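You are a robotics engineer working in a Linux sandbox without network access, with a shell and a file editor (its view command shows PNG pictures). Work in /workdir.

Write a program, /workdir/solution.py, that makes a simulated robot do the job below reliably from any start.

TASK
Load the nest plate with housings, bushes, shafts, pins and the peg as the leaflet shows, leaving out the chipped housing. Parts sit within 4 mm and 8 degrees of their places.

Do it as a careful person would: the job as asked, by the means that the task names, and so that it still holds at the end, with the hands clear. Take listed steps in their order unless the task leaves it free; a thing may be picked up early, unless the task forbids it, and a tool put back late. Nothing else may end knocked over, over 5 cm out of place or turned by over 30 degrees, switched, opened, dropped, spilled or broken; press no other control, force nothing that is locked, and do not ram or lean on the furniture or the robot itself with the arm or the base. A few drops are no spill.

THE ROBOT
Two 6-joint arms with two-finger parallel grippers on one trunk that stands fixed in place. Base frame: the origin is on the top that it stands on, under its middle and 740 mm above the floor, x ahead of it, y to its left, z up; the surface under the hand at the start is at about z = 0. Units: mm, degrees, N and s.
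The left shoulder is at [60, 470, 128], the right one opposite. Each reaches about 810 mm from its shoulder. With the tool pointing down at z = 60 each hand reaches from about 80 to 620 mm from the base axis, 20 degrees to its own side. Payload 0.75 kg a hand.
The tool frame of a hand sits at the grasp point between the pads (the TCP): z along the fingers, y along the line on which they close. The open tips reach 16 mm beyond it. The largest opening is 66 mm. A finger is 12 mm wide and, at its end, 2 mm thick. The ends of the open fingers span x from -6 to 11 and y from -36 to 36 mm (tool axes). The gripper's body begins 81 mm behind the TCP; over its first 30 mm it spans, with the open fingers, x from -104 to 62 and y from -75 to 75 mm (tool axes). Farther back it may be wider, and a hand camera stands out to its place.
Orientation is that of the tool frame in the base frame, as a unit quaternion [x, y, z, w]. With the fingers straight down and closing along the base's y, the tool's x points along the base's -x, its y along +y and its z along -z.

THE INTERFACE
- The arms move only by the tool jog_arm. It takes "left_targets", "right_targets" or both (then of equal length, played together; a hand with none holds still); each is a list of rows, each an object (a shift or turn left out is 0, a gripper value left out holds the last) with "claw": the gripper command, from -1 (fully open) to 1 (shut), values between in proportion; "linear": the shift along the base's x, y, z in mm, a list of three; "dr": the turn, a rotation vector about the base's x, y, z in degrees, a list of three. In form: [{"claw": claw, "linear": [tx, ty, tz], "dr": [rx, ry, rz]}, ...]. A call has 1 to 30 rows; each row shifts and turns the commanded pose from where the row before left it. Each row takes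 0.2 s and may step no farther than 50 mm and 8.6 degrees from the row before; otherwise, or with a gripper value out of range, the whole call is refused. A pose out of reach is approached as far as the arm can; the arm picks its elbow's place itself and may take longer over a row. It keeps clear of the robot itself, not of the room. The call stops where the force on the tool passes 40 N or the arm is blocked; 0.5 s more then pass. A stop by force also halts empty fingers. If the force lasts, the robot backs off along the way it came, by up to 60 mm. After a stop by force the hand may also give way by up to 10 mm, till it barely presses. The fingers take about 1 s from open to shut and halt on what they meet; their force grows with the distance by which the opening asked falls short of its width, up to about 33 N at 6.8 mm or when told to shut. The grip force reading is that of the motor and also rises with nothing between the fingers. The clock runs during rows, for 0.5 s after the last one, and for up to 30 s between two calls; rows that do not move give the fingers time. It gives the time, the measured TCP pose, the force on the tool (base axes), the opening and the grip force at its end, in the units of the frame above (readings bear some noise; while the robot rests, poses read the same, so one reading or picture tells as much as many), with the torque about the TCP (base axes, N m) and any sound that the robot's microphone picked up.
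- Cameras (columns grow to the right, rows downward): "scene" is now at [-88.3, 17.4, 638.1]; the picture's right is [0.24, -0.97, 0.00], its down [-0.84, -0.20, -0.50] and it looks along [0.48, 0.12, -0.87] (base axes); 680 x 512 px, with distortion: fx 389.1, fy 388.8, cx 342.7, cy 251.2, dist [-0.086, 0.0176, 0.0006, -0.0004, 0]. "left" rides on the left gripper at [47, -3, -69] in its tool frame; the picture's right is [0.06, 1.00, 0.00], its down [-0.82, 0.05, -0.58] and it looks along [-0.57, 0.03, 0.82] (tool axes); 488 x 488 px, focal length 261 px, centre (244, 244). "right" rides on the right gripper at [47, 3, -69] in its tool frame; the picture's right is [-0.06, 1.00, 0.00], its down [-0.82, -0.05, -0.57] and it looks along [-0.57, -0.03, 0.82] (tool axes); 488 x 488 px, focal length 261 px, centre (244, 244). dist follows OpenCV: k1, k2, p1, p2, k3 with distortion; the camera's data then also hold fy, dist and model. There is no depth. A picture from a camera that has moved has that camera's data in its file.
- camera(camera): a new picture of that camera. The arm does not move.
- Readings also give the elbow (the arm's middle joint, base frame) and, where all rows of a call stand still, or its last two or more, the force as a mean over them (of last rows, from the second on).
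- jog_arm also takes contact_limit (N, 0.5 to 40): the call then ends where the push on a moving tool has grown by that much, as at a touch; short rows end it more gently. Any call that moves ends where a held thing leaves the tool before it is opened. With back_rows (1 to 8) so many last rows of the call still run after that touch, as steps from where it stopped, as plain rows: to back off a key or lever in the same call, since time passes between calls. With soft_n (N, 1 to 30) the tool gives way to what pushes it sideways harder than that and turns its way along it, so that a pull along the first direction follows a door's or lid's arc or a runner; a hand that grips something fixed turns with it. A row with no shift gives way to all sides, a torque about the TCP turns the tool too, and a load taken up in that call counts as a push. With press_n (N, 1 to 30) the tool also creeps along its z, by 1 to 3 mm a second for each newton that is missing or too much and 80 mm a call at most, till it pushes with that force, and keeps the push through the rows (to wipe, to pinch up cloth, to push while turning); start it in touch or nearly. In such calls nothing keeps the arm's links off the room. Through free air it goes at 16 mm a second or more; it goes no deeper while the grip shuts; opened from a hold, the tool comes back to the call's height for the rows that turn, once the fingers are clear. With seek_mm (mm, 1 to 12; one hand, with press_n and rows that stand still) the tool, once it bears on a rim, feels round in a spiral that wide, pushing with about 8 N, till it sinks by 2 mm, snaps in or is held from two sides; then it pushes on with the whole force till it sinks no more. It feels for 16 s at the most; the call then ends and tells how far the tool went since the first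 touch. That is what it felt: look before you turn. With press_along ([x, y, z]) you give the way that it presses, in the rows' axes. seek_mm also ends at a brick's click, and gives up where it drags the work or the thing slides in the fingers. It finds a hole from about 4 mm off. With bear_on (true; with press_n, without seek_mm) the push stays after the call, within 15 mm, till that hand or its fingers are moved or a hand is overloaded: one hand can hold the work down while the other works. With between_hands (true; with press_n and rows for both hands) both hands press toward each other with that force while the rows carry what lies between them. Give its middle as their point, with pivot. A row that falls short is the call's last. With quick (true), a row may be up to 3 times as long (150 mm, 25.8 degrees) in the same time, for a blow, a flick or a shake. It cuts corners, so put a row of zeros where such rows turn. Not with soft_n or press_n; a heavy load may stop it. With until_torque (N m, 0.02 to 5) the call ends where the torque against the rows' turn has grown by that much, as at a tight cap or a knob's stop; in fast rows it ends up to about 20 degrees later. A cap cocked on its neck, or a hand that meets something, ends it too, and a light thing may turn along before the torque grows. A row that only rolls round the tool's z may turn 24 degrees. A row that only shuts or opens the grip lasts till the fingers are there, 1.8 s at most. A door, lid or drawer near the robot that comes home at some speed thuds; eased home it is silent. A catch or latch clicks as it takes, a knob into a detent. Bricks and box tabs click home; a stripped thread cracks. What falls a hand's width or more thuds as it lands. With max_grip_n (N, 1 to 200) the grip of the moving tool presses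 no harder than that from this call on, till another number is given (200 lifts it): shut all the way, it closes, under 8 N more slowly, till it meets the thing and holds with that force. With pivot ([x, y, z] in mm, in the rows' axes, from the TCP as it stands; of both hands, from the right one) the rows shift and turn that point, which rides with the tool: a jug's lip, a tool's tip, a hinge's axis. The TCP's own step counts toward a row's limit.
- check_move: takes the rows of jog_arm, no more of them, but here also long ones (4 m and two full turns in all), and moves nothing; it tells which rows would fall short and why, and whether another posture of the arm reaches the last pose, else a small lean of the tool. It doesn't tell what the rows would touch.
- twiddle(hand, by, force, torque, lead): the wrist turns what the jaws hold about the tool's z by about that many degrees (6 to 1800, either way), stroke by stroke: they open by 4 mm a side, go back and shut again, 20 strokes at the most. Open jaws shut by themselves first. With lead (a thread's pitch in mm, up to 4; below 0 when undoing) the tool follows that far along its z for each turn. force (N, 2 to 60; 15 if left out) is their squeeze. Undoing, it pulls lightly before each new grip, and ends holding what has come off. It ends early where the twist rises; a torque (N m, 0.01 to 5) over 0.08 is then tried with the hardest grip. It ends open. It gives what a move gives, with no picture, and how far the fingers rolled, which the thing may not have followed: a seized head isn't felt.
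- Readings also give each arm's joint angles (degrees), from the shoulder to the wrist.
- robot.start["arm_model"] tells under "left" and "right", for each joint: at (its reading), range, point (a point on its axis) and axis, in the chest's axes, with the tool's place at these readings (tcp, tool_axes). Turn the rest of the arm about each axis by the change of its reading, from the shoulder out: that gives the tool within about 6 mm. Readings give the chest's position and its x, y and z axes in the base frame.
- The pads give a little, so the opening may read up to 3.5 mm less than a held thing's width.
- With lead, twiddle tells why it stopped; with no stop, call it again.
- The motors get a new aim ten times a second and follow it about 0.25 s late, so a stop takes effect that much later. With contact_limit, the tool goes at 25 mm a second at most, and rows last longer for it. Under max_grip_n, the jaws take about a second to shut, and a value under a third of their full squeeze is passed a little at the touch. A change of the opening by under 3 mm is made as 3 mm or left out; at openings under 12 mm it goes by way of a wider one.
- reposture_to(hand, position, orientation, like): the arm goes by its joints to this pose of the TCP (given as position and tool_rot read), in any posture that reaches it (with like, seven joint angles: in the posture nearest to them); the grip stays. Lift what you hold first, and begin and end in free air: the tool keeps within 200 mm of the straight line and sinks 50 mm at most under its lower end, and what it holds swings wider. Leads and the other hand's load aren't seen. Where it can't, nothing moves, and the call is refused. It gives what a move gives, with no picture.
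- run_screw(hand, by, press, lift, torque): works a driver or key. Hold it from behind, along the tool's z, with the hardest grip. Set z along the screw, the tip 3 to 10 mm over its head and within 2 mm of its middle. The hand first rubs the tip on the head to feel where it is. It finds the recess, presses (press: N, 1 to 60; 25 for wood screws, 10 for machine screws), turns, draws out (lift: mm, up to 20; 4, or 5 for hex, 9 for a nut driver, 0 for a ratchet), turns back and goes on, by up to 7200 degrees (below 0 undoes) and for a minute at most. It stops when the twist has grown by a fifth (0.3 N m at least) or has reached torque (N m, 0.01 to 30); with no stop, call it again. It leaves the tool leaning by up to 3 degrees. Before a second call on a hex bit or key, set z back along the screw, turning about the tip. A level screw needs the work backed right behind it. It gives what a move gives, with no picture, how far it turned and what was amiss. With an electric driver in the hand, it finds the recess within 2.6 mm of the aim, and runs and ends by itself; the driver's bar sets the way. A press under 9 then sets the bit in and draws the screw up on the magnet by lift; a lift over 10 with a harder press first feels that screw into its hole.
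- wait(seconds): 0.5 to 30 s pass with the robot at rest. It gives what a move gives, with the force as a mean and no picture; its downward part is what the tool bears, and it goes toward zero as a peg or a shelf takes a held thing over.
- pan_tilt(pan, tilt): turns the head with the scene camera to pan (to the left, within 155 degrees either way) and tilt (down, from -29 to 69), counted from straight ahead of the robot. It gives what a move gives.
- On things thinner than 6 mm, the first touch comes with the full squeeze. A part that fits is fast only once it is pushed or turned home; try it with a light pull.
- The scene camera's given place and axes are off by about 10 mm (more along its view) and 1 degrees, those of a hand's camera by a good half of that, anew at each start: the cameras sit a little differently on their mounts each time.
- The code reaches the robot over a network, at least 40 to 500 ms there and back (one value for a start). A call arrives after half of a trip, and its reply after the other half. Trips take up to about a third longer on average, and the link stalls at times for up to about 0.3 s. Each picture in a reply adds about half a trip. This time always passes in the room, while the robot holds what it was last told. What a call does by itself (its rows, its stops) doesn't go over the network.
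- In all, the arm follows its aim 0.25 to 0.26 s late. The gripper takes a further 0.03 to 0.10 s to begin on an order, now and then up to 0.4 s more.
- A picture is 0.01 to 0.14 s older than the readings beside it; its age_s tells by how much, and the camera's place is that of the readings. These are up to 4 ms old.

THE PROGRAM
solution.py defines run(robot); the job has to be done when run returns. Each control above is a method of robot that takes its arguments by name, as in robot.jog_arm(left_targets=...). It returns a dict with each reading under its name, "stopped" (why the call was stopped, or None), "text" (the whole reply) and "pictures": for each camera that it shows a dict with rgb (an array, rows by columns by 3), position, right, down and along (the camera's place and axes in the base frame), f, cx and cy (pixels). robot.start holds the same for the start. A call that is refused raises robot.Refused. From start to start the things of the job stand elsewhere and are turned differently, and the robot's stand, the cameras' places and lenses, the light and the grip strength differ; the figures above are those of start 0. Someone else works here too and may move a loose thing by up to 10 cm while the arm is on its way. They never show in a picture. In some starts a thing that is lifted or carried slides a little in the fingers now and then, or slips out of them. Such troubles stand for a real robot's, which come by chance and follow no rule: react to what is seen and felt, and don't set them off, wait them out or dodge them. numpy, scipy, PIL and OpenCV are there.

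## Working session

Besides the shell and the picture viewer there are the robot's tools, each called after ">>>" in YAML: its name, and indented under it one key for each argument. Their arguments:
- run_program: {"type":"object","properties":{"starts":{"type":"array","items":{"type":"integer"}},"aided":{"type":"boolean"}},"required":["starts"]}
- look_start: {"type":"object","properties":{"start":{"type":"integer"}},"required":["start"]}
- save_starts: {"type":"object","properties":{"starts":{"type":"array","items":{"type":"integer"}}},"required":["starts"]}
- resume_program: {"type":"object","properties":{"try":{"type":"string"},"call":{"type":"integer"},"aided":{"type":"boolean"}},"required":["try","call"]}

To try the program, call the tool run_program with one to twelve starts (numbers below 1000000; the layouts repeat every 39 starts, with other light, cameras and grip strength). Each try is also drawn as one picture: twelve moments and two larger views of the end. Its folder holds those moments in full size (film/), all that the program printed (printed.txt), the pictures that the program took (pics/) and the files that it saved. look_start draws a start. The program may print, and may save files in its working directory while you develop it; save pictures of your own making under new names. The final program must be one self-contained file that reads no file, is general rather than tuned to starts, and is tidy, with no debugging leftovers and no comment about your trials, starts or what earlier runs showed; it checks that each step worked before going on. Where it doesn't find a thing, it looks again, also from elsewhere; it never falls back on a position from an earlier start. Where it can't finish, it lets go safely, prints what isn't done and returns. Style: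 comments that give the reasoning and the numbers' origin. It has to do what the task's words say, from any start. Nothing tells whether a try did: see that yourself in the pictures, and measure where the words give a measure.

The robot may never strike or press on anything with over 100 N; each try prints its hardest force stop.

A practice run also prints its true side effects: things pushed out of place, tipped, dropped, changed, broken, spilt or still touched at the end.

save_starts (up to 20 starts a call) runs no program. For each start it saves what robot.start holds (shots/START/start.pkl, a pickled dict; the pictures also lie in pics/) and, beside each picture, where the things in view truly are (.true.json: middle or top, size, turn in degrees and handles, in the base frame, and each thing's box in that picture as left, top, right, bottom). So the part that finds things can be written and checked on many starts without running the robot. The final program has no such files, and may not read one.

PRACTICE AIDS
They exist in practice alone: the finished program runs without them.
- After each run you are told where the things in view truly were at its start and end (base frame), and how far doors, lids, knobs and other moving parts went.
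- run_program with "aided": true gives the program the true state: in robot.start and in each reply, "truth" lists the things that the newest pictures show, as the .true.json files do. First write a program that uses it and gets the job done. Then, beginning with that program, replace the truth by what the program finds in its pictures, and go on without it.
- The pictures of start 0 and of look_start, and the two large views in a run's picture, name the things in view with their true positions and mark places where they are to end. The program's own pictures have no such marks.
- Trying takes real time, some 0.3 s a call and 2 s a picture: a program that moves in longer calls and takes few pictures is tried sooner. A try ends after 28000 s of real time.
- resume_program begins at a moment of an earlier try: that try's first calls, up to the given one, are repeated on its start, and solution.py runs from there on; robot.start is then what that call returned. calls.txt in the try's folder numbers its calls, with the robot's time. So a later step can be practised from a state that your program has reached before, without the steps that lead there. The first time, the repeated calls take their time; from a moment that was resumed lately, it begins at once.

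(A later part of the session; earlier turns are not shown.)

```bash
cd /workdir && ls && wc -l src/*
```

```text
build.py
pics
runs
shots
solution.py
src
start0
w
  101 src/10_geometry.py
  169 src/20_arm.py
  184 src/30_view.py
  178 src/40_shapes.py
   87 src/50_room.py
   69 src/60_calibration.py
  205 src/65_finding.py
  111 src/70_planning.py
  349 src/80_job.py
 1453 total
```

```bash
cd /workdir && cat src/10_geometry* src/20_arm*
```

```text
import collections
import copy
import itertools

import cv2
import numpy as np
from scipy.ndimage import binary_fill_holes, gaussian_filter, gaussian_filter1d, map_coordinates, maximum_filter
from scipy.optimize import least_squares, linear_sum_assignment
from scipy.spatial.transform import Rotation

# ---------------------------------------------------------------- poses
# A pose is a 4 x 4 matrix; lengths are in mm and angles in degrees.

UP = np.array([0.0, 0.0, 1.0])


def pose(position=(0, 0, 0), rotation=np.eye(3)):
    matrix = np.eye(4)
    matrix[:3, :3], matrix[:3, 3] = rotation, position
    return matrix


def about_y(angle):
    c, s = np.cos(np.radians(angle)), np.sin(np.radians(angle))
    return np.array([[c, 0, s], [0, 1, 0], [-s, 0, c]])


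def about_z(angle):
    c, s = np.cos(np.radians(angle)), np.sin(np.radians(angle))
    return np.array([[c, -s, 0], [s, c, 0], [0, 0, 1]])


def turned(vector):
    return cv2.Rodrigues(np.radians(np.array(vector, float)))[0]


def turn_of(rotation):
    return Rotation.from_matrix(rotation).as_rotvec(degrees=True)


def inverse(frame):
    return pose(-frame[:3, :3].T @ frame[:3, 3], frame[:3, :3].T)


def placed(frame, points):
    return np.asarray(points, float) @ frame[:3, :3].T + frame[:3, 3]


def nudged(frame, step):
    """The pose shifted by step[:3] and turned by step[3:], both in its own axes."""
    return frame @ pose(step[:3], turned(step[3:]))


def step_between(a, b):
    """The step that nudges pose a into pose b."""
    relative = inverse(a) @ b
    return np.r_[relative[:3, 3], turn_of(relative[:3, :3])]


def shifted(frame, shift):
    return pose(frame[:3, 3] + shift, frame[:3, :3])


def standing(x, y, z=0.0, yaw=0.0):
    return pose((x, y, z), about_z(yaw))


def bearing(vector):
    return np.degrees(np.arctan2(vector[1], vector[0]))


def yaw_of(frame):
    return bearing(frame[:3, 0])


def lean_of(frame):
    return np.degrees(np.arccos(np.clip(frame[2, 2], -1, 1)))


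def wrapped(angle, period=360.0):
    return (angle + period / 2) % period - period / 2


def apart(a, b):
    """Distance of two poses as seen from above."""
    return np.linalg.norm(a[:2, 3] - b[:2, 3])


def grid(xs, ys, zs):
    return np.stack(np.meshgrid(xs, ys, zs, indexing="ij"), -1).reshape(-1, 3).astype(float)


def hand_pose(position, heading, tilt=0.0):
    """Fingers down, the camera looking toward heading, the tips swung that way by tilt."""
    return pose(position, about_z(heading) @ about_y(180 - tilt))


def heading_of(hand):
    return bearing(hand[:3, 1]) - 90


# ---------------------------------------------------------------- arms

# Link lengths and joint ranges, as robot.start["arm_model"] gives them.
SHOULDERS = {"left": np.array([60.0, 470.0, 128.0]), "right": np.array([60.0, -470.0, 128.0])}
UPPER_ARM, FOREARM, HAND = np.array([59.5, 0.0, 300.0]), 300.0, 200.0
JOINT_LOW = np.array([-175, -104, 2, -175, -105, -175.0])
JOINT_HIGH = np.array([175, 70, 178, 175, 126, 175.0])
# The hand cameras' nominal poses in the tool frame.
MOUNTS = {"left": pose([47, -3, -67.85], turned([-28.07, -26.43, 83.65])),
          "right": pose([47, 3, -67.9], turned([-26.86, -28.51, 90.22]))}
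OPEN = 66.0
# Measured: each joint rests this far beyond its command (sag), less what friction holds back (play),
# without load and for each 300 mm of the lever on which the hand's weight pulls.
SAG, SAG_BY_LEVER = np.array([0, -0.1, -0.05, 0, 0.0, 0]), np.array([0, 0.8, 0.6, 0.5, 0.5, 0])
PLAY, PLAY_BY_LEVER = np.array([0.33, 0.15, 0.15, 0.18, 0.18, 0.36]), np.array([0, 0.4, 0.35, 0.3, 0.3, 0])


def forward(shoulder, joints):
    """Tool pose for the six joint angles."""
    frame = about_z(joints[0]) @ about_y(joints[1])
    elbow = shoulder + frame @ UPPER_ARM
    frame = frame @ about_y(joints[2])
    wrist = elbow + FOREARM * frame[:, 2]
    frame = frame @ about_z(joints[3]) @ about_y(joints[4]) @ about_z(joints[5])
    return pose(wrist + HAND * frame[:, 2], frame)


def backward(shoulder, tool):
    """Joint angles (elbow up) for a tool pose; beyond reach, those of the stretched arm."""
    wrist = tool[:3, 3] - HAND * tool[:3, 2] - shoulder
    upper, crank = np.linalg.norm(UPPER_ARM), np.arctan2(UPPER_ARM[0], UPPER_ARM[2])
    bend = np.arccos(np.clip((wrist @ wrist - upper ** 2 - FOREARM ** 2) / (2 * upper * FOREARM), -1, 1))
    lift = (np.arctan2(np.hypot(*wrist[:2]), wrist[2])
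            - np.arctan2(FOREARM * np.sin(bend), upper + FOREARM * np.cos(bend)))
    arm = np.r_[bearing(wrist), np.degrees([lift - crank, bend + crank])]
    rest = (about_z(arm[0]) @ about_y(arm[1] + arm[2])).T @ tool[:3, :3]
    return np.r_[arm, bearing(rest[:, 2]), lean_of(rest), bearing([-rest[2, 0], rest[2, 1]])]


def levers(joints):
    """Horizontal lever of the hand's middle about each joint, in units of 300 mm."""
    tool = forward(np.zeros(3), np.r_[0, joints[1:]])
    hand, elbow = tool[:3, 3] - HAND / 2 * tool[:3, 2], about_y(joints[1]) @ UPPER_ARM
    return np.array([0, hand[0], hand[0] - elbow[0], hand[1], HAND / 2 * tool[0, 2], 0]) / 300


def camera_pose(picture):
    axes = np.array([picture["right"], picture["down"], picture["along"]], float).T
    return pose(picture["position"], Rotation.from_matrix(axes).as_matrix())


def paced(poses, stride):
    """Thin out a dense list of poses to rows of at most stride mm, starting and ending gently."""
    steps = [step_between(a, b) for a, b in zip(poses, poses[1:])]
    # 6.5 degrees a row leave room below the robot's 8.6 for the friction to be made up.
    length = np.cumsum([0] + [max(np.linalg.norm(s[:3]) / stride, np.linalg.norm(s[3:]) / 6.5) for s in steps])
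    count = int(length[-1]) + 3
    speed = np.minimum(1, (0.5 + np.minimum(np.arange(count), np.arange(count)[::-1])) / 2)
    marks = np.interp(np.cumsum(speed) / speed.sum() * length[-1], length, np.arange(len(poses)))
    whole = np.minimum(marks.astype(int), len(steps) - 1)
    return [nudged(poses[i], steps[i] * (mark - i)) for i, mark in zip(whole, marks)]


class Arm:
    """An arm with its calibration, and with moves that make up for its soft, sticky joints.

    Poses are true poses; joint angles are as the motors read them.
    """

    def __init__(self, robot, side):
        self.robot, self.side, self.shoulder = robot, side, SHOULDERS[side]
        self.errors = np.zeros(12)  # of the six joint readings and of the camera's mount
        self.opening = OPEN
        self.note(robot.start)
        self.command, self.command_known = self.joints, False
        self.way = np.ones(6)  # the direction in which each joint moved last
        self.learned = np.zeros((2, 6))  # what the lag has differed from its model, for either direction

    def note(self, reading):
        """Take in a reading. Its joint angles are rounded to 0.1 degrees; its position sharpens them."""
        sign = -1 if self.side == "left" else 1
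        joints = np.delete(reading[self.side + "_joint angles"], 2) * [sign, 1, 1, sign, 1, sign]
        here = forward(self.shoulder, joints)[:3, 3]
        slopes = np.array([forward(self.shoulder, joints + step)[:3, 3] - here for step in np.eye(6)])
        miss = reading[self.side + "_position"] - here
        self.joints = joints + slopes @ np.linalg.solve(slopes.T @ slopes + 10 * np.eye(3), miss)
        self.width, self.stopped = reading[self.side + "_width"], reading.get("stopped")

    @property
    def tool(self):
        return forward(self.shoulder, self.joints + self.errors[:6])

    def joints_for(self, tool):
        return backward(self.shoulder, tool) - self.errors[:6]

    def camera_at(self, joints, errors):
        return nudged(forward(self.shoulder, joints + errors[:6]), errors[6:]) @ MOUNTS[self.side]

    def look(self):
        picture = self.robot.camera(camera=self.side)["pictures"][self.side]
        view = View(picture, self.camera_at(self.joints, self.errors))
        view.hide([placed(self.tool, body) for body in finger_bodies(self.width)])
        return view

    def lag(self, joints):
        lever = levers(joints)
        return (SAG + SAG_BY_LEVER * lever - self.way * (PLAY + PLAY_BY_LEVER * abs(lever))
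                + self.learned[(self.way > 0).astype(int), range(6)])

    def reset_to(self, joints):
        """Rows count from the commanded pose, which a stop leaves unknown; this makes it known again."""
        goal = forward(self.shoulder, joints)
        self.note(self.robot.reposture_to(hand=self.side, position=goal[:3, 3].tolist(),
                                          orientation=Rotation.from_matrix(goal[:3, :3]).as_quat().tolist()))
        self.command, self.command_known = joints, not self.stopped

    def play(self, rows, **options):
        """Run rows; False if the robot broke off or fell short."""
        for first in range(0, len(rows), 30):
            part = [dict(row, claw=1 - 2 * self.opening / OPEN) for row in rows[first:first + 30]]
            reply = self.robot.jog_arm(**{self.side + "_targets": part}, **options)
            self.note(reply)
            if options or self.stopped or "out of reach" in reply["text"]:
                self.command, self.command_known = self.joints - self.lag(self.joints), False
                return False
        return True

    def follow(self, poses, free=True):
        """Pass through the poses, one a row. A move that ends in free air teaches the joints' lag."""
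        rows, last, aim = [], self.joints, forward(self.shoulder, self.command)
        for joints in map(self.joints_for, poses):
            moving = abs(joints - last) > 0.05  # less than that is lost in the readings' rounding
            self.way = np.where(moving, np.sign(joints - last), self.way)
            self.command = np.where(moving, joints - self.lag(joints), self.command)
            last, before, aim = np.where(moving, joints, last), aim, forward(self.shoulder, self.command)
            shift, turn = aim[:3, 3] - before[:3, 3], turn_of(aim[:3, :3] @ before[:3, :3].T)
            count = 1 + int(max(np.linalg.norm(shift) / 49, np.linalg.norm(turn) / 8.5))
            rows += [{"linear": (shift / count).tolist(), "dr": (turn / count).tolist()}] * count
        moved = last != self.joints
        if not self.play(rows + [{}]):
            return False
        if free:
            surprise = self.joints - self.command - self.lag(last)
            self.learned[(self.way > 0).astype(int), range(6)] += 0.7 * moved * np.clip(surprise, -1, 1)
        return True

    def move(self, goal, stride=20.0, free=True):
        """A short straight move."""
        start = self.tool
        return self.follow(paced([start, goal], stride), free)

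    def swung(self, point, spot):
        """The present pose with the wrist turned just so far that a point of the tool is over a spot.

        The wrist joints have short levers, so their friction costs tenths of a millimetre,
        where that of the shoulder and elbow costs several.
        """
        wrist = placed(self.tool, [0, 0, -HAND])
        lever = placed(self.tool, point) - wrist
        shift = np.r_[(spot - placed(self.tool, point))[:2], 0]
        rotation = turned(np.degrees(np.cross(UP, shift) / lever[2]))
        return pose(wrist - rotation @ wrist, rotation) @ self.tool

    def set_fingers(self, opening):
        """A row that only moves the fingers lasts till they are there; the second lets the grip build up."""
        self.opening = opening
        self.play([{}, {}])
```

```bash
cd /workdir && cat src/30_view* src/40_shapes*
```

```text
# ---------------------------------------------------------------- pictures

# Hue, its tolerance (degrees) and least saturation of the coloured things, after white balance.
TINTS = {"green": (155, 28, 0.30), "blue": (234, 26, 0.28), "brass": (44, 13, 0.42), "orange": (18, 13, 0.48)}
# What changes across an edge, going outward: it gets lighter, the tint ends, or anything at all.
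LIGHTER, TINT_ENDS, ANY = range(3)


def ramp(value, low, high):
    return np.clip((value - low) / (high - low), 0, 1)


def sample(image, pixels):
    """Image values at an array of pixel positions."""
    flat = pixels.reshape(-1, 2).T[::-1]
    planes = [map_coordinates(plane, flat, order=1, mode="nearest") for plane in np.atleast_3d(image).transpose(2, 0, 1)]
    return np.stack(planes, -1).reshape(pixels.shape[:-1] + image.shape[2:])


class View:
    """A picture with the true pose of its camera and a mask of what is hidden in it."""

    def __init__(self, picture, frame):
        self.frame = frame
        self.focal = np.array([picture["f"], picture.get("fy", picture["f"])])
        self.centre = np.array([picture["cx"], picture["cy"]])
        self.distortion = np.array(picture.get("dist", np.zeros(5)), float)
        rgb = picture["rgb"].astype(np.float32)
        # The bench is grey, and lighter than plate and fingers: it sets colour and brightness.
        pixels = grid(np.arange(0, rgb.shape[1], 6), np.arange(0, rgb.shape[0], 6), [0])[:, :2].astype(int)
        near = (abs(self.on_level(pixels, 0)[:, :2] - [280, 0]) < [300, 560]).all(1)
        coarse = rgb[pixels[:, 1], pixels[:, 0]][near if near.mean() > 0.2 else slice(None)]
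        level = coarse.mean(1)
        grey = (level > np.percentile(level, 45)) & (np.ptp(coarse, axis=1) < 0.3 * level)
        self.rgb = rgb * np.float32(128 / np.median(coarse[grey] if grey.any() else coarse + 1, axis=0))
        self.hsv = cv2.cvtColor(cv2.GaussianBlur(self.rgb, (0, 0), 0.7) / 255, cv2.COLOR_RGB2HSV)
        self.hidden, self.tints = np.zeros(rgb.shape[:2], np.uint8), {}

    @property
    def eye(self):
        return self.frame[:3, 3]

    def project(self, points):
        local = (np.asarray(points, float) - self.eye) @ self.frame[:3, :3]
        flat = local[..., :2] / np.maximum(local[..., 2:], 1.0)
        if self.distortion.any():
            k1, k2, p1, p2, k3 = self.distortion
            x, y = flat[..., 0], flat[..., 1]
            r = np.minimum(x * x + y * y, 4.0)
            gain = 1 + r * (k1 + r * (k2 + r * k3))
            flat = np.stack([x * gain + 2 * p1 * x * y + p2 * (r + 2 * x * x),
                             y * gain + p1 * (r + 2 * y * y) + 2 * p2 * x * y], -1)
        return flat * self.focal + self.centre

    def on_level(self, pixels, height):
        """Where the pixels' rays meet a level plane; far off for rays that don't."""
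        flat = cv2.undistortPoints(((np.reshape(pixels, (-1, 1, 2)) - self.centre) / self.focal),
                                   np.eye(3), self.distortion)[:, 0]
        rays = np.c_[flat, np.ones(len(flat))] @ self.frame[:3, :3].T
        return self.eye + rays * ((height - self.eye[2]) / np.minimum(rays[:, 2:], -1e-3))

    def shows(self, pixels):
        size = np.array(self.hidden.shape[::-1])
        index = np.clip(pixels, 0, size - 1).round().astype(int)
        inside = ((pixels > 3) & (pixels < size - 4)).all(-1)
        return inside & (self.hidden[index[..., 1], index[..., 0]] == 0)

    def hide(self, bodies, margin=2):
        """Mask convex bodies, each given by points in the base frame."""
        for points in bodies:
            points = points[(points - self.eye) @ self.frame[:3, 2] > 4]
            if len(points) > 2:
                hull = cv2.convexHull(self.project(points).round().astype(np.int32))
                cv2.fillConvexPoly(self.hidden, hull, 1)
                cv2.polylines(self.hidden, [hull], True, 1, 2 * margin + 1)

    def without(self, bodies, margin=2):
        """A copy of this view in which those bodies are masked as well."""
        view = copy.copy(self)
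        view.hidden = self.hidden.copy()
        view.hide(bodies, margin)
        return view

    def tint(self, name):
        """How surely each pixel has that colour, from 0 to 1."""
        if name not in self.tints:
            hue, saturation, value = self.hsv.transpose(2, 0, 1)
            if name == "dark":
                share = ramp(value, 0.27, 0.21) * (1 - self.tint("blue")) * (1 - self.tint("green"))
            else:
                middle, tolerance, least = TINTS[name]
                share = (ramp(abs(wrapped(hue - middle)), tolerance + 3, tolerance - 3)
                         * ramp(saturation, least - 0.08, least + 0.08) * ramp(value, 0.05, 0.09))
            self.tints[name] = share.astype(np.float32)
        return self.tints[name]

    def edges_near(self, pixels, normals, kinds, reach, tint):
        """Offset along its normal and strength of the best edge within reach of each pixel."""
        steps = np.arange(-reach - 2.5, reach + 2.6, 0.5)
        line = pixels[:, None] + normals[:, None] * steps[:, None]
        slope = 2 * gaussian_filter1d(sample(self.rgb, line), 1.3, axis=1, order=1, mode="nearest")
        response = np.sqrt((slope ** 2).mean(2))
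        response[kinds == LIGHTER] = slope[kinds == LIGHTER].mean(2)
        peak = (response >= np.roll(response, 1, 1)) & (response > np.roll(response, -1, 1))
        worth = response * peak * (abs(steps) <= reach)
        if tint is not None:
            share = sample(tint, line)
            ends = np.clip(np.roll(share, 4, 1) - np.roll(share, -5, 1), 0, 1)
            worth = np.where((kinds == TINT_ENDS)[:, None], worth * ends, worth)
        # The root keeps a strong edge at the end of the reach from outbidding a fair one close by.
        best = (np.sqrt(np.maximum(worth, 0)) * np.exp(-0.5 * (steps / reach) ** 2)).argmax(1).clip(1, len(steps) - 2)
        rows = np.arange(len(best))
        a, b, c = (response[rows, best + k] for k in (-1, 0, 1))
        return steps[best] + 0.25 * np.clip((a - c) / np.minimum(a - 2 * b + c, -1e-6), -2, 2), worth[rows, best]


def best_match(view, pattern, guess, ranges):
    """The pose on the bench, within ranges (x, y, yaw) of a guess, where a light and dark pattern fits best.

    Returns it with its correlation. A coarse search is followed by one four times as fine.
    """
    points, light = pattern
    brightness, best = cv2.GaussianBlur(np.minimum(view.rgb.mean(2), 220), (0, 0), 1.5), (guess, -1.0)
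    for ranges, steps in ((ranges, (16, 16, 8)), ((16, 16, 8), (4, 4, 2))):
        xs, ys, yaws = (np.arange(-reach, reach + 1, step) for reach, step in zip(ranges, steps))
        middles = grid(xs, ys, [0]) + best[0][:3, 3] * [1, 1, 0]
        for yaw in yaws + yaw_of(best[0]):
            pixels = view.project(middles[:, None] + points @ about_z(yaw).T)
            seen = view.shows(pixels)
            columns, rows = (pixels * seen[..., None]).round().astype(int).transpose(2, 0, 1)
            count = seen.sum(1, keepdims=True) + 1e-9
            a, b = ((value - (value * seen).sum(1, keepdims=True) / count) * seen
                    for value in (brightness[rows, columns], light))
            scores = (a * b).sum(1) / np.sqrt((a * a).sum(1) * (b * b).sum(1) + 1e-9) * ramp(seen.mean(1), 0.2, 0.6)
            if scores.max() > best[1]:
                best = standing(*middles[scores.argmax()], yaw), scores.max()
    return best


def normals_of(view, frame, points, tangents):
    """Picture normals of a contour; they point outward if it runs anticlockwise seen from above."""
    along = view.project(placed(frame, points + 0.3 * tangents)) - view.project(placed(frame, points))
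    return along[:, ::-1] * [-1, 1] / (np.linalg.norm(along, axis=1, keepdims=True) + 1e-9)


Fit = collections.namedtuple("Fit", "frame support count")


def fit(view, shape, guess, spread, reaches=(7, 4, 2.5, 2), pivot=pose()):
    """Pull a shape's edges onto those of the picture.

    spread tells how far the guess may be off along and about the axes of pivot, a pose in the
    shape's frame. support is the share of the count visible edge points that found an edge.
    """
    tint = view.tint(shape.tint) if shape.tint else None
    prior, step = np.diag(1 / np.square(spread)), np.zeros(6)

    def frame_at(change):
        return nudged(guess @ pivot, change) @ inverse(pivot)

    for reach in reaches:
        points, normals, kinds = shape.edges(view, frame_at(step))
        pixels = view.project(placed(frame_at(step), points))
        seen = view.shows(pixels) & view.shows(pixels + 2 * normals) & view.shows(pixels - 2 * normals)
        if seen.sum() < 8:
            return Fit(guess, 0.0, 0)
        points, normals, pixels = points[seen], normals[seen], pixels[seen]
        offsets, strength = view.edges_near(pixels, normals, kinds[seen], reach, tint)
        found = pixels + normals * offsets[:, None]

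        def misses(change):
            return ((view.project(placed(frame_at(change), points)) - found) * normals).sum(1)

        # Neighbouring points err alike, so a long outline counts as 60 points of 0.5 pixels' scatter.
        trust = ramp(strength, 1.0, 5.0) * 4 * min(1.0, 60 / len(points))
        miss = misses(step)
        slopes = np.stack([(misses(step + 0.01 * axis) - miss) / 0.01 for axis in np.eye(6)], 1)
        for scale in np.array([0.7, 0.5, 0.35, 0.25, 0.25]) * reach:
            weighted = slopes.T * trust / (1 + (miss / scale) ** 2) ** 2
            change = -np.linalg.solve(weighted @ slopes + prior, weighted @ miss + prior @ step)
            step, miss = step + change, miss + slopes @ change
    return Fit(frame_at(step), float(np.mean((abs(miss) < 1.1) & (strength > 2))), len(points))


# ---------------------------------------------------------------- shapes
# All sizes were measured in calibrated close-ups. A part's origin is the middle of its foot.


def circle(radius, height, count=40):
    angles = np.linspace(0, 2 * np.pi, count, endpoint=False)
    return np.c_[radius * np.cos(angles), radius * np.sin(angles), np.full(count, height)]


def barrel(radius, low, high, bevel_low=0.0, bevel_high=0.0):
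    return np.vstack([circle(radius - bevel_low, low), circle(radius, low + bevel_low),
                      circle(radius, high - bevel_high), circle(radius - bevel_high, high)])


def slab(length, width, high, corner):
    ring = circle(corner, 0.0, 24) @ about_z(7.5).T
    ring[:, :2] += np.sign(ring[:, :2]) * [length / 2 - corner, width / 2 - corner]
    return np.vstack([ring, ring + high * UP])


def finger_bodies(opening):
    """The two fingers as convex bodies in the tool frame: wedges from the tips back to their rail."""
    wedge = np.array([[-1, 0, 15.5], [9.6, 0, 15.5], [-1, 2, 15.5], [9.6, 2, 15.5], [25, 0, -25], [19, 22, -30],
                      [-14, 0, -40], [-14, 22, -40], [25, 0, -45], [25, 40, -45],
                      [-20, 0, -75], [-20, 45, -75], [25, 0, -75], [25, 45, -75]])
    return [(wedge + [0, opening / 2, 0]) * [1, sign, 1] for sign in (1, -1)]


def within_hull(hull, pixels, margin):
    sides = np.roll(hull, -1, 0) - hull
    outward = sides[:, ::-1] * [1, -1] / (np.linalg.norm(sides, axis=1, keepdims=True) + 1e-9)
    return (((pixels[:, None] - hull) * outward).sum(2) < margin).all(1)


class Shape:
    """A part as convex bodies, whose joint outline is its silhouette, and rims seen on its top."""

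    def __init__(self, tint, bodies, rims):
        self.tint, self.bodies, self.rims = tint, bodies, rims

    def bodies_at(self, frame):
        return [placed(frame, body) for body in self.bodies]

    def above(self, height):
        """What shows of the part when it stands in a hole up to that height."""
        return Shape(self.tint, [np.maximum(body, [-np.inf, -np.inf, height]) for body in self.bodies], self.rims)

    def edges(self, view, frame):
        outlines = []
        for body in self.bodies:
            pixels = view.project(placed(frame, body))
            order = cv2.convexHull(pixels.astype(np.float32), returnPoints=False)[:, 0]
            outlines.append((body[order], pixels[order]))
        pieces = []
        for corners, hull in outlines:
            sides = np.roll(hull, -1, 0) - hull
            lengths = np.linalg.norm(sides, axis=1) + 1e-9
            ends = np.cumsum(lengths)
            marks = np.linspace(0, ends[-1], int(np.clip(ends[-1] / 3, 16, 110)), endpoint=False)
            side = np.searchsorted(ends, marks, "right")
            share = 1 - (ends[side] - marks) / lengths[side]
            points = corners[side] + (np.roll(corners, -1, 0) - corners)[side] * share[:, None]
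            pixels = view.project(placed(frame, points))
            free = np.ones(len(points), bool)
            for _, other in outlines:
                if other is not hull:
                    free &= ~within_hull(other, pixels, 0.3)
            normals = sides[side, ::-1] * [1, -1] / lengths[side, None]
            pieces.append((points[free], normals[free], np.full(free.sum(), TINT_ENDS if self.tint else ANY)))
        eye = placed(inverse(frame), view.eye)
        if eye[2] > self.bodies[-1][:, 2].max() + 8:
            for radius, height in self.rims:
                points = circle(radius, height, int(np.clip(2 * radius * view.focal[0] / np.linalg.norm(eye), 10, 40)))
                pieces.append((points, normals_of(view, frame, points, np.cross(UP, points) / radius),
                               np.full(len(points), ANY)))
        return [np.concatenate(column) for column in zip(*pieces)]


class Fingertips:
    """The outline of the two open fingers' ends, in the tool frame."""

    tint = None

    def edges(self, view, frame):
        line = np.array([[-2.7, 0, 5], [-0.9, 0, 15.4], [9.6, 0, 15.4], [12.6, 8, 0]]) + [0, OPEN / 2, 0]
        sides = [(a, b) for path in (line[::-1], line * [1, -1, 1]) for a, b in zip(path, path[1:])]
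        points = np.vstack([np.linspace(a, b, 12)[1:-1] for a, b in sides])
        tangents = np.repeat([(b - a) / np.linalg.norm(b - a) for a, b in sides], 10, axis=0)
        return points, normals_of(view, frame, points, tangents), np.full(len(points), LIGHTER)


class Socket:
    """The light rim of the READY socket; its origin is in the middle of the mouth."""

    tint = None

    def edges(self, view, frame):
        points = np.vstack([circle(12.7, 0.0), circle(7.5, -0.8)])
        tangents = np.cross(UP, points) / np.repeat([-12.7, 7.5], 40)[:, None]
        return points, normals_of(view, frame, points, tangents), np.full(len(points), LIGHTER)


class Plate:
    """The nest plate. Its origin is on its top, amid the pockets; x points to row A, y to column 1."""

    tint = None
    TOP, DEPTH = 15.0, 3.0
    POCKET = np.array([50.9, 60.9])
    NESTS = {row + column: np.array([x, y, 0.0]) for row, x in (("A", 43.15), ("B", -43.15))
             for column, y in (("1", 85.4), ("2", 0.0), ("3", -85.4))}
    SOCKET = np.array([43.5, -158.2, 13.3])
    CORNERS = np.array([[89.7, 138.0, 0], [-89.7, 138.0, 0], [-89.7, -191.5, 0], [89.7, -191.5, 0]])

    def __init__(self, empty=tuple(NESTS)):
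        self.empty = empty

    def edges(self, view, frame):
        eye = placed(inverse(frame), view.eye)
        points, tangents = [], []
        for name in self.empty:
            corners = self.NESTS[name] + np.c_[self.POCKET / 2 * [[1, 1], [1, -1], [-1, -1], [-1, 1]], np.zeros(4)]
            for a, b in zip(corners, np.roll(corners, -1, 0)):
                # Where the eye sees a pocket's wall, the light floor begins 1.8 mm lower.
                sunk = 1.8 * (np.cross(b - a, UP) @ (eye - a) > 0)
                points += list(np.linspace(a, b, 10)[1:-1] - sunk * UP)
                tangents += [b - a] * 8
        for a, b in zip(self.CORNERS, np.roll(self.CORNERS, -1, 0)):
            # The near sides show a striped flank; only the far ones stand clean against the bench.
            if np.cross(b - a, UP) @ (eye - a) < 0:
                points += list(np.linspace(a, b, 24)[2:-2])
                tangents += [b - a] * 20
        points, tangents = np.reshape(points, (-1, 3)), np.reshape(tangents, (-1, 3))
        tangents = tangents / np.linalg.norm(tangents, axis=1, keepdims=True)
        return points, normals_of(view, frame, points, tangents), np.full(len(points), LIGHTER)

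    @classmethod
    def pattern(cls):
        """Points of the top and whether they are light: the pockets' floors are, the rest is dark."""
        points = grid(np.arange(-84, 85, 12), np.arange(-182, 134, 13), [0])
        light = [(abs(points - middle)[:, :2] < cls.POCKET / 2).all(1) for middle in cls.NESTS.values()]
        return points + cls.TOP * UP, np.any(light, axis=0)


# The leaflet is an A3 sheet that leans back until its top is 265 mm high; x runs up the sheet.
LEAFLET, LEAFLET_LEAN = np.array([297.0, 420.0]), pose(rotation=about_y(-63.2))


def leaflet_pattern():
    """Points and whether they are light: the gutters between the 3 x 3 figures are, these and the surround not."""
    points = grid(np.arange(-21, 320, 11), np.arange(-231, 232, 11), [0])
    up, across = points[:, 0], points[:, 1]
    beyond = np.maximum(abs(up - LEAFLET[0] / 2) - LEAFLET[0] / 2, abs(across) - LEAFLET[1] / 2)
    from_figure = np.maximum(abs(wrapped(across, 135)) / 55, abs(wrapped(up - 46, 87)) / 34)
    light = (beyond < -3) & (up < 270) & (from_figure > 1)
    sure = light | (beyond > 5) | ((up < 270) & (from_figure < 0.5))
    return placed(LEAFLET_LEAN, points[sure]), light[sure]


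# grip: the height on the part where the pads take it. width: what lies between them there.
# period: the turn after which the part looks the same, or 0 if it is round. count: how many there are.
Kind = collections.namedtuple("Kind", "name tint shape height grip width period count")
FLANGE = slab(57.6, 47.5, 4.7, 8)
GREEN = Kind("green housing", "green", Shape("green", [FLANGE, barrel(20.3, 4.7, 20, 0, 1)], [(13.2, 18.6)]),
             20, 16, 40.6, 180, 4)
BLUE = Kind("blue housing", "blue", Shape("blue", [FLANGE, barrel(18.3, 4.7, 23, 0, 1.3)], [(13.5, 21)]),
            23, 17, 36.6, 180, 3)
BUSH = Kind("bush", "brass", Shape("brass", [barrel(12.4, 0, 14.4, 0.7), barrel(16.8, 14.4, 22, 0, 0.55)], [(9, 21.3)]),
            22, 19, 33.6, 0, 3)
SHAFT = Kind("shaft", "dark", Shape(None, [barrel(7.9, 0, 66, 1.2, 1.2)], []), 66, 48, 15.8, 0, 3)
PIN = Kind("pin", None, Shape(None, [barrel(12.5, 0, 57, 0.8, 1.5)], [(11.3, 56.8)]), 57, 41, 25, 0, 3)
PEG = Kind("peg", "orange", Shape("orange", [barrel(6.7, 0, 14.7, 0.9), barrel(10.7, 14.7, 34, 1.5, 1.5)], []),
           34, 26, 21.4, 0, 1)
# The shafts' rack and the peg's stand only have to be kept clear of. The rack is as yellow as brass.
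RACK = Kind("rack", "brass", Shape("brass", [slab(170, 100, 20, 1)], []), 20, 0, 100, 180, 1)
RACK_HOLES = grid([-56, 0, 56], [-25, 25], [0])
STAND = Kind("stand", "dark", Shape(None, [slab(50, 40, 14, 1)], []), 14, 0, 40, 180, 1)
```

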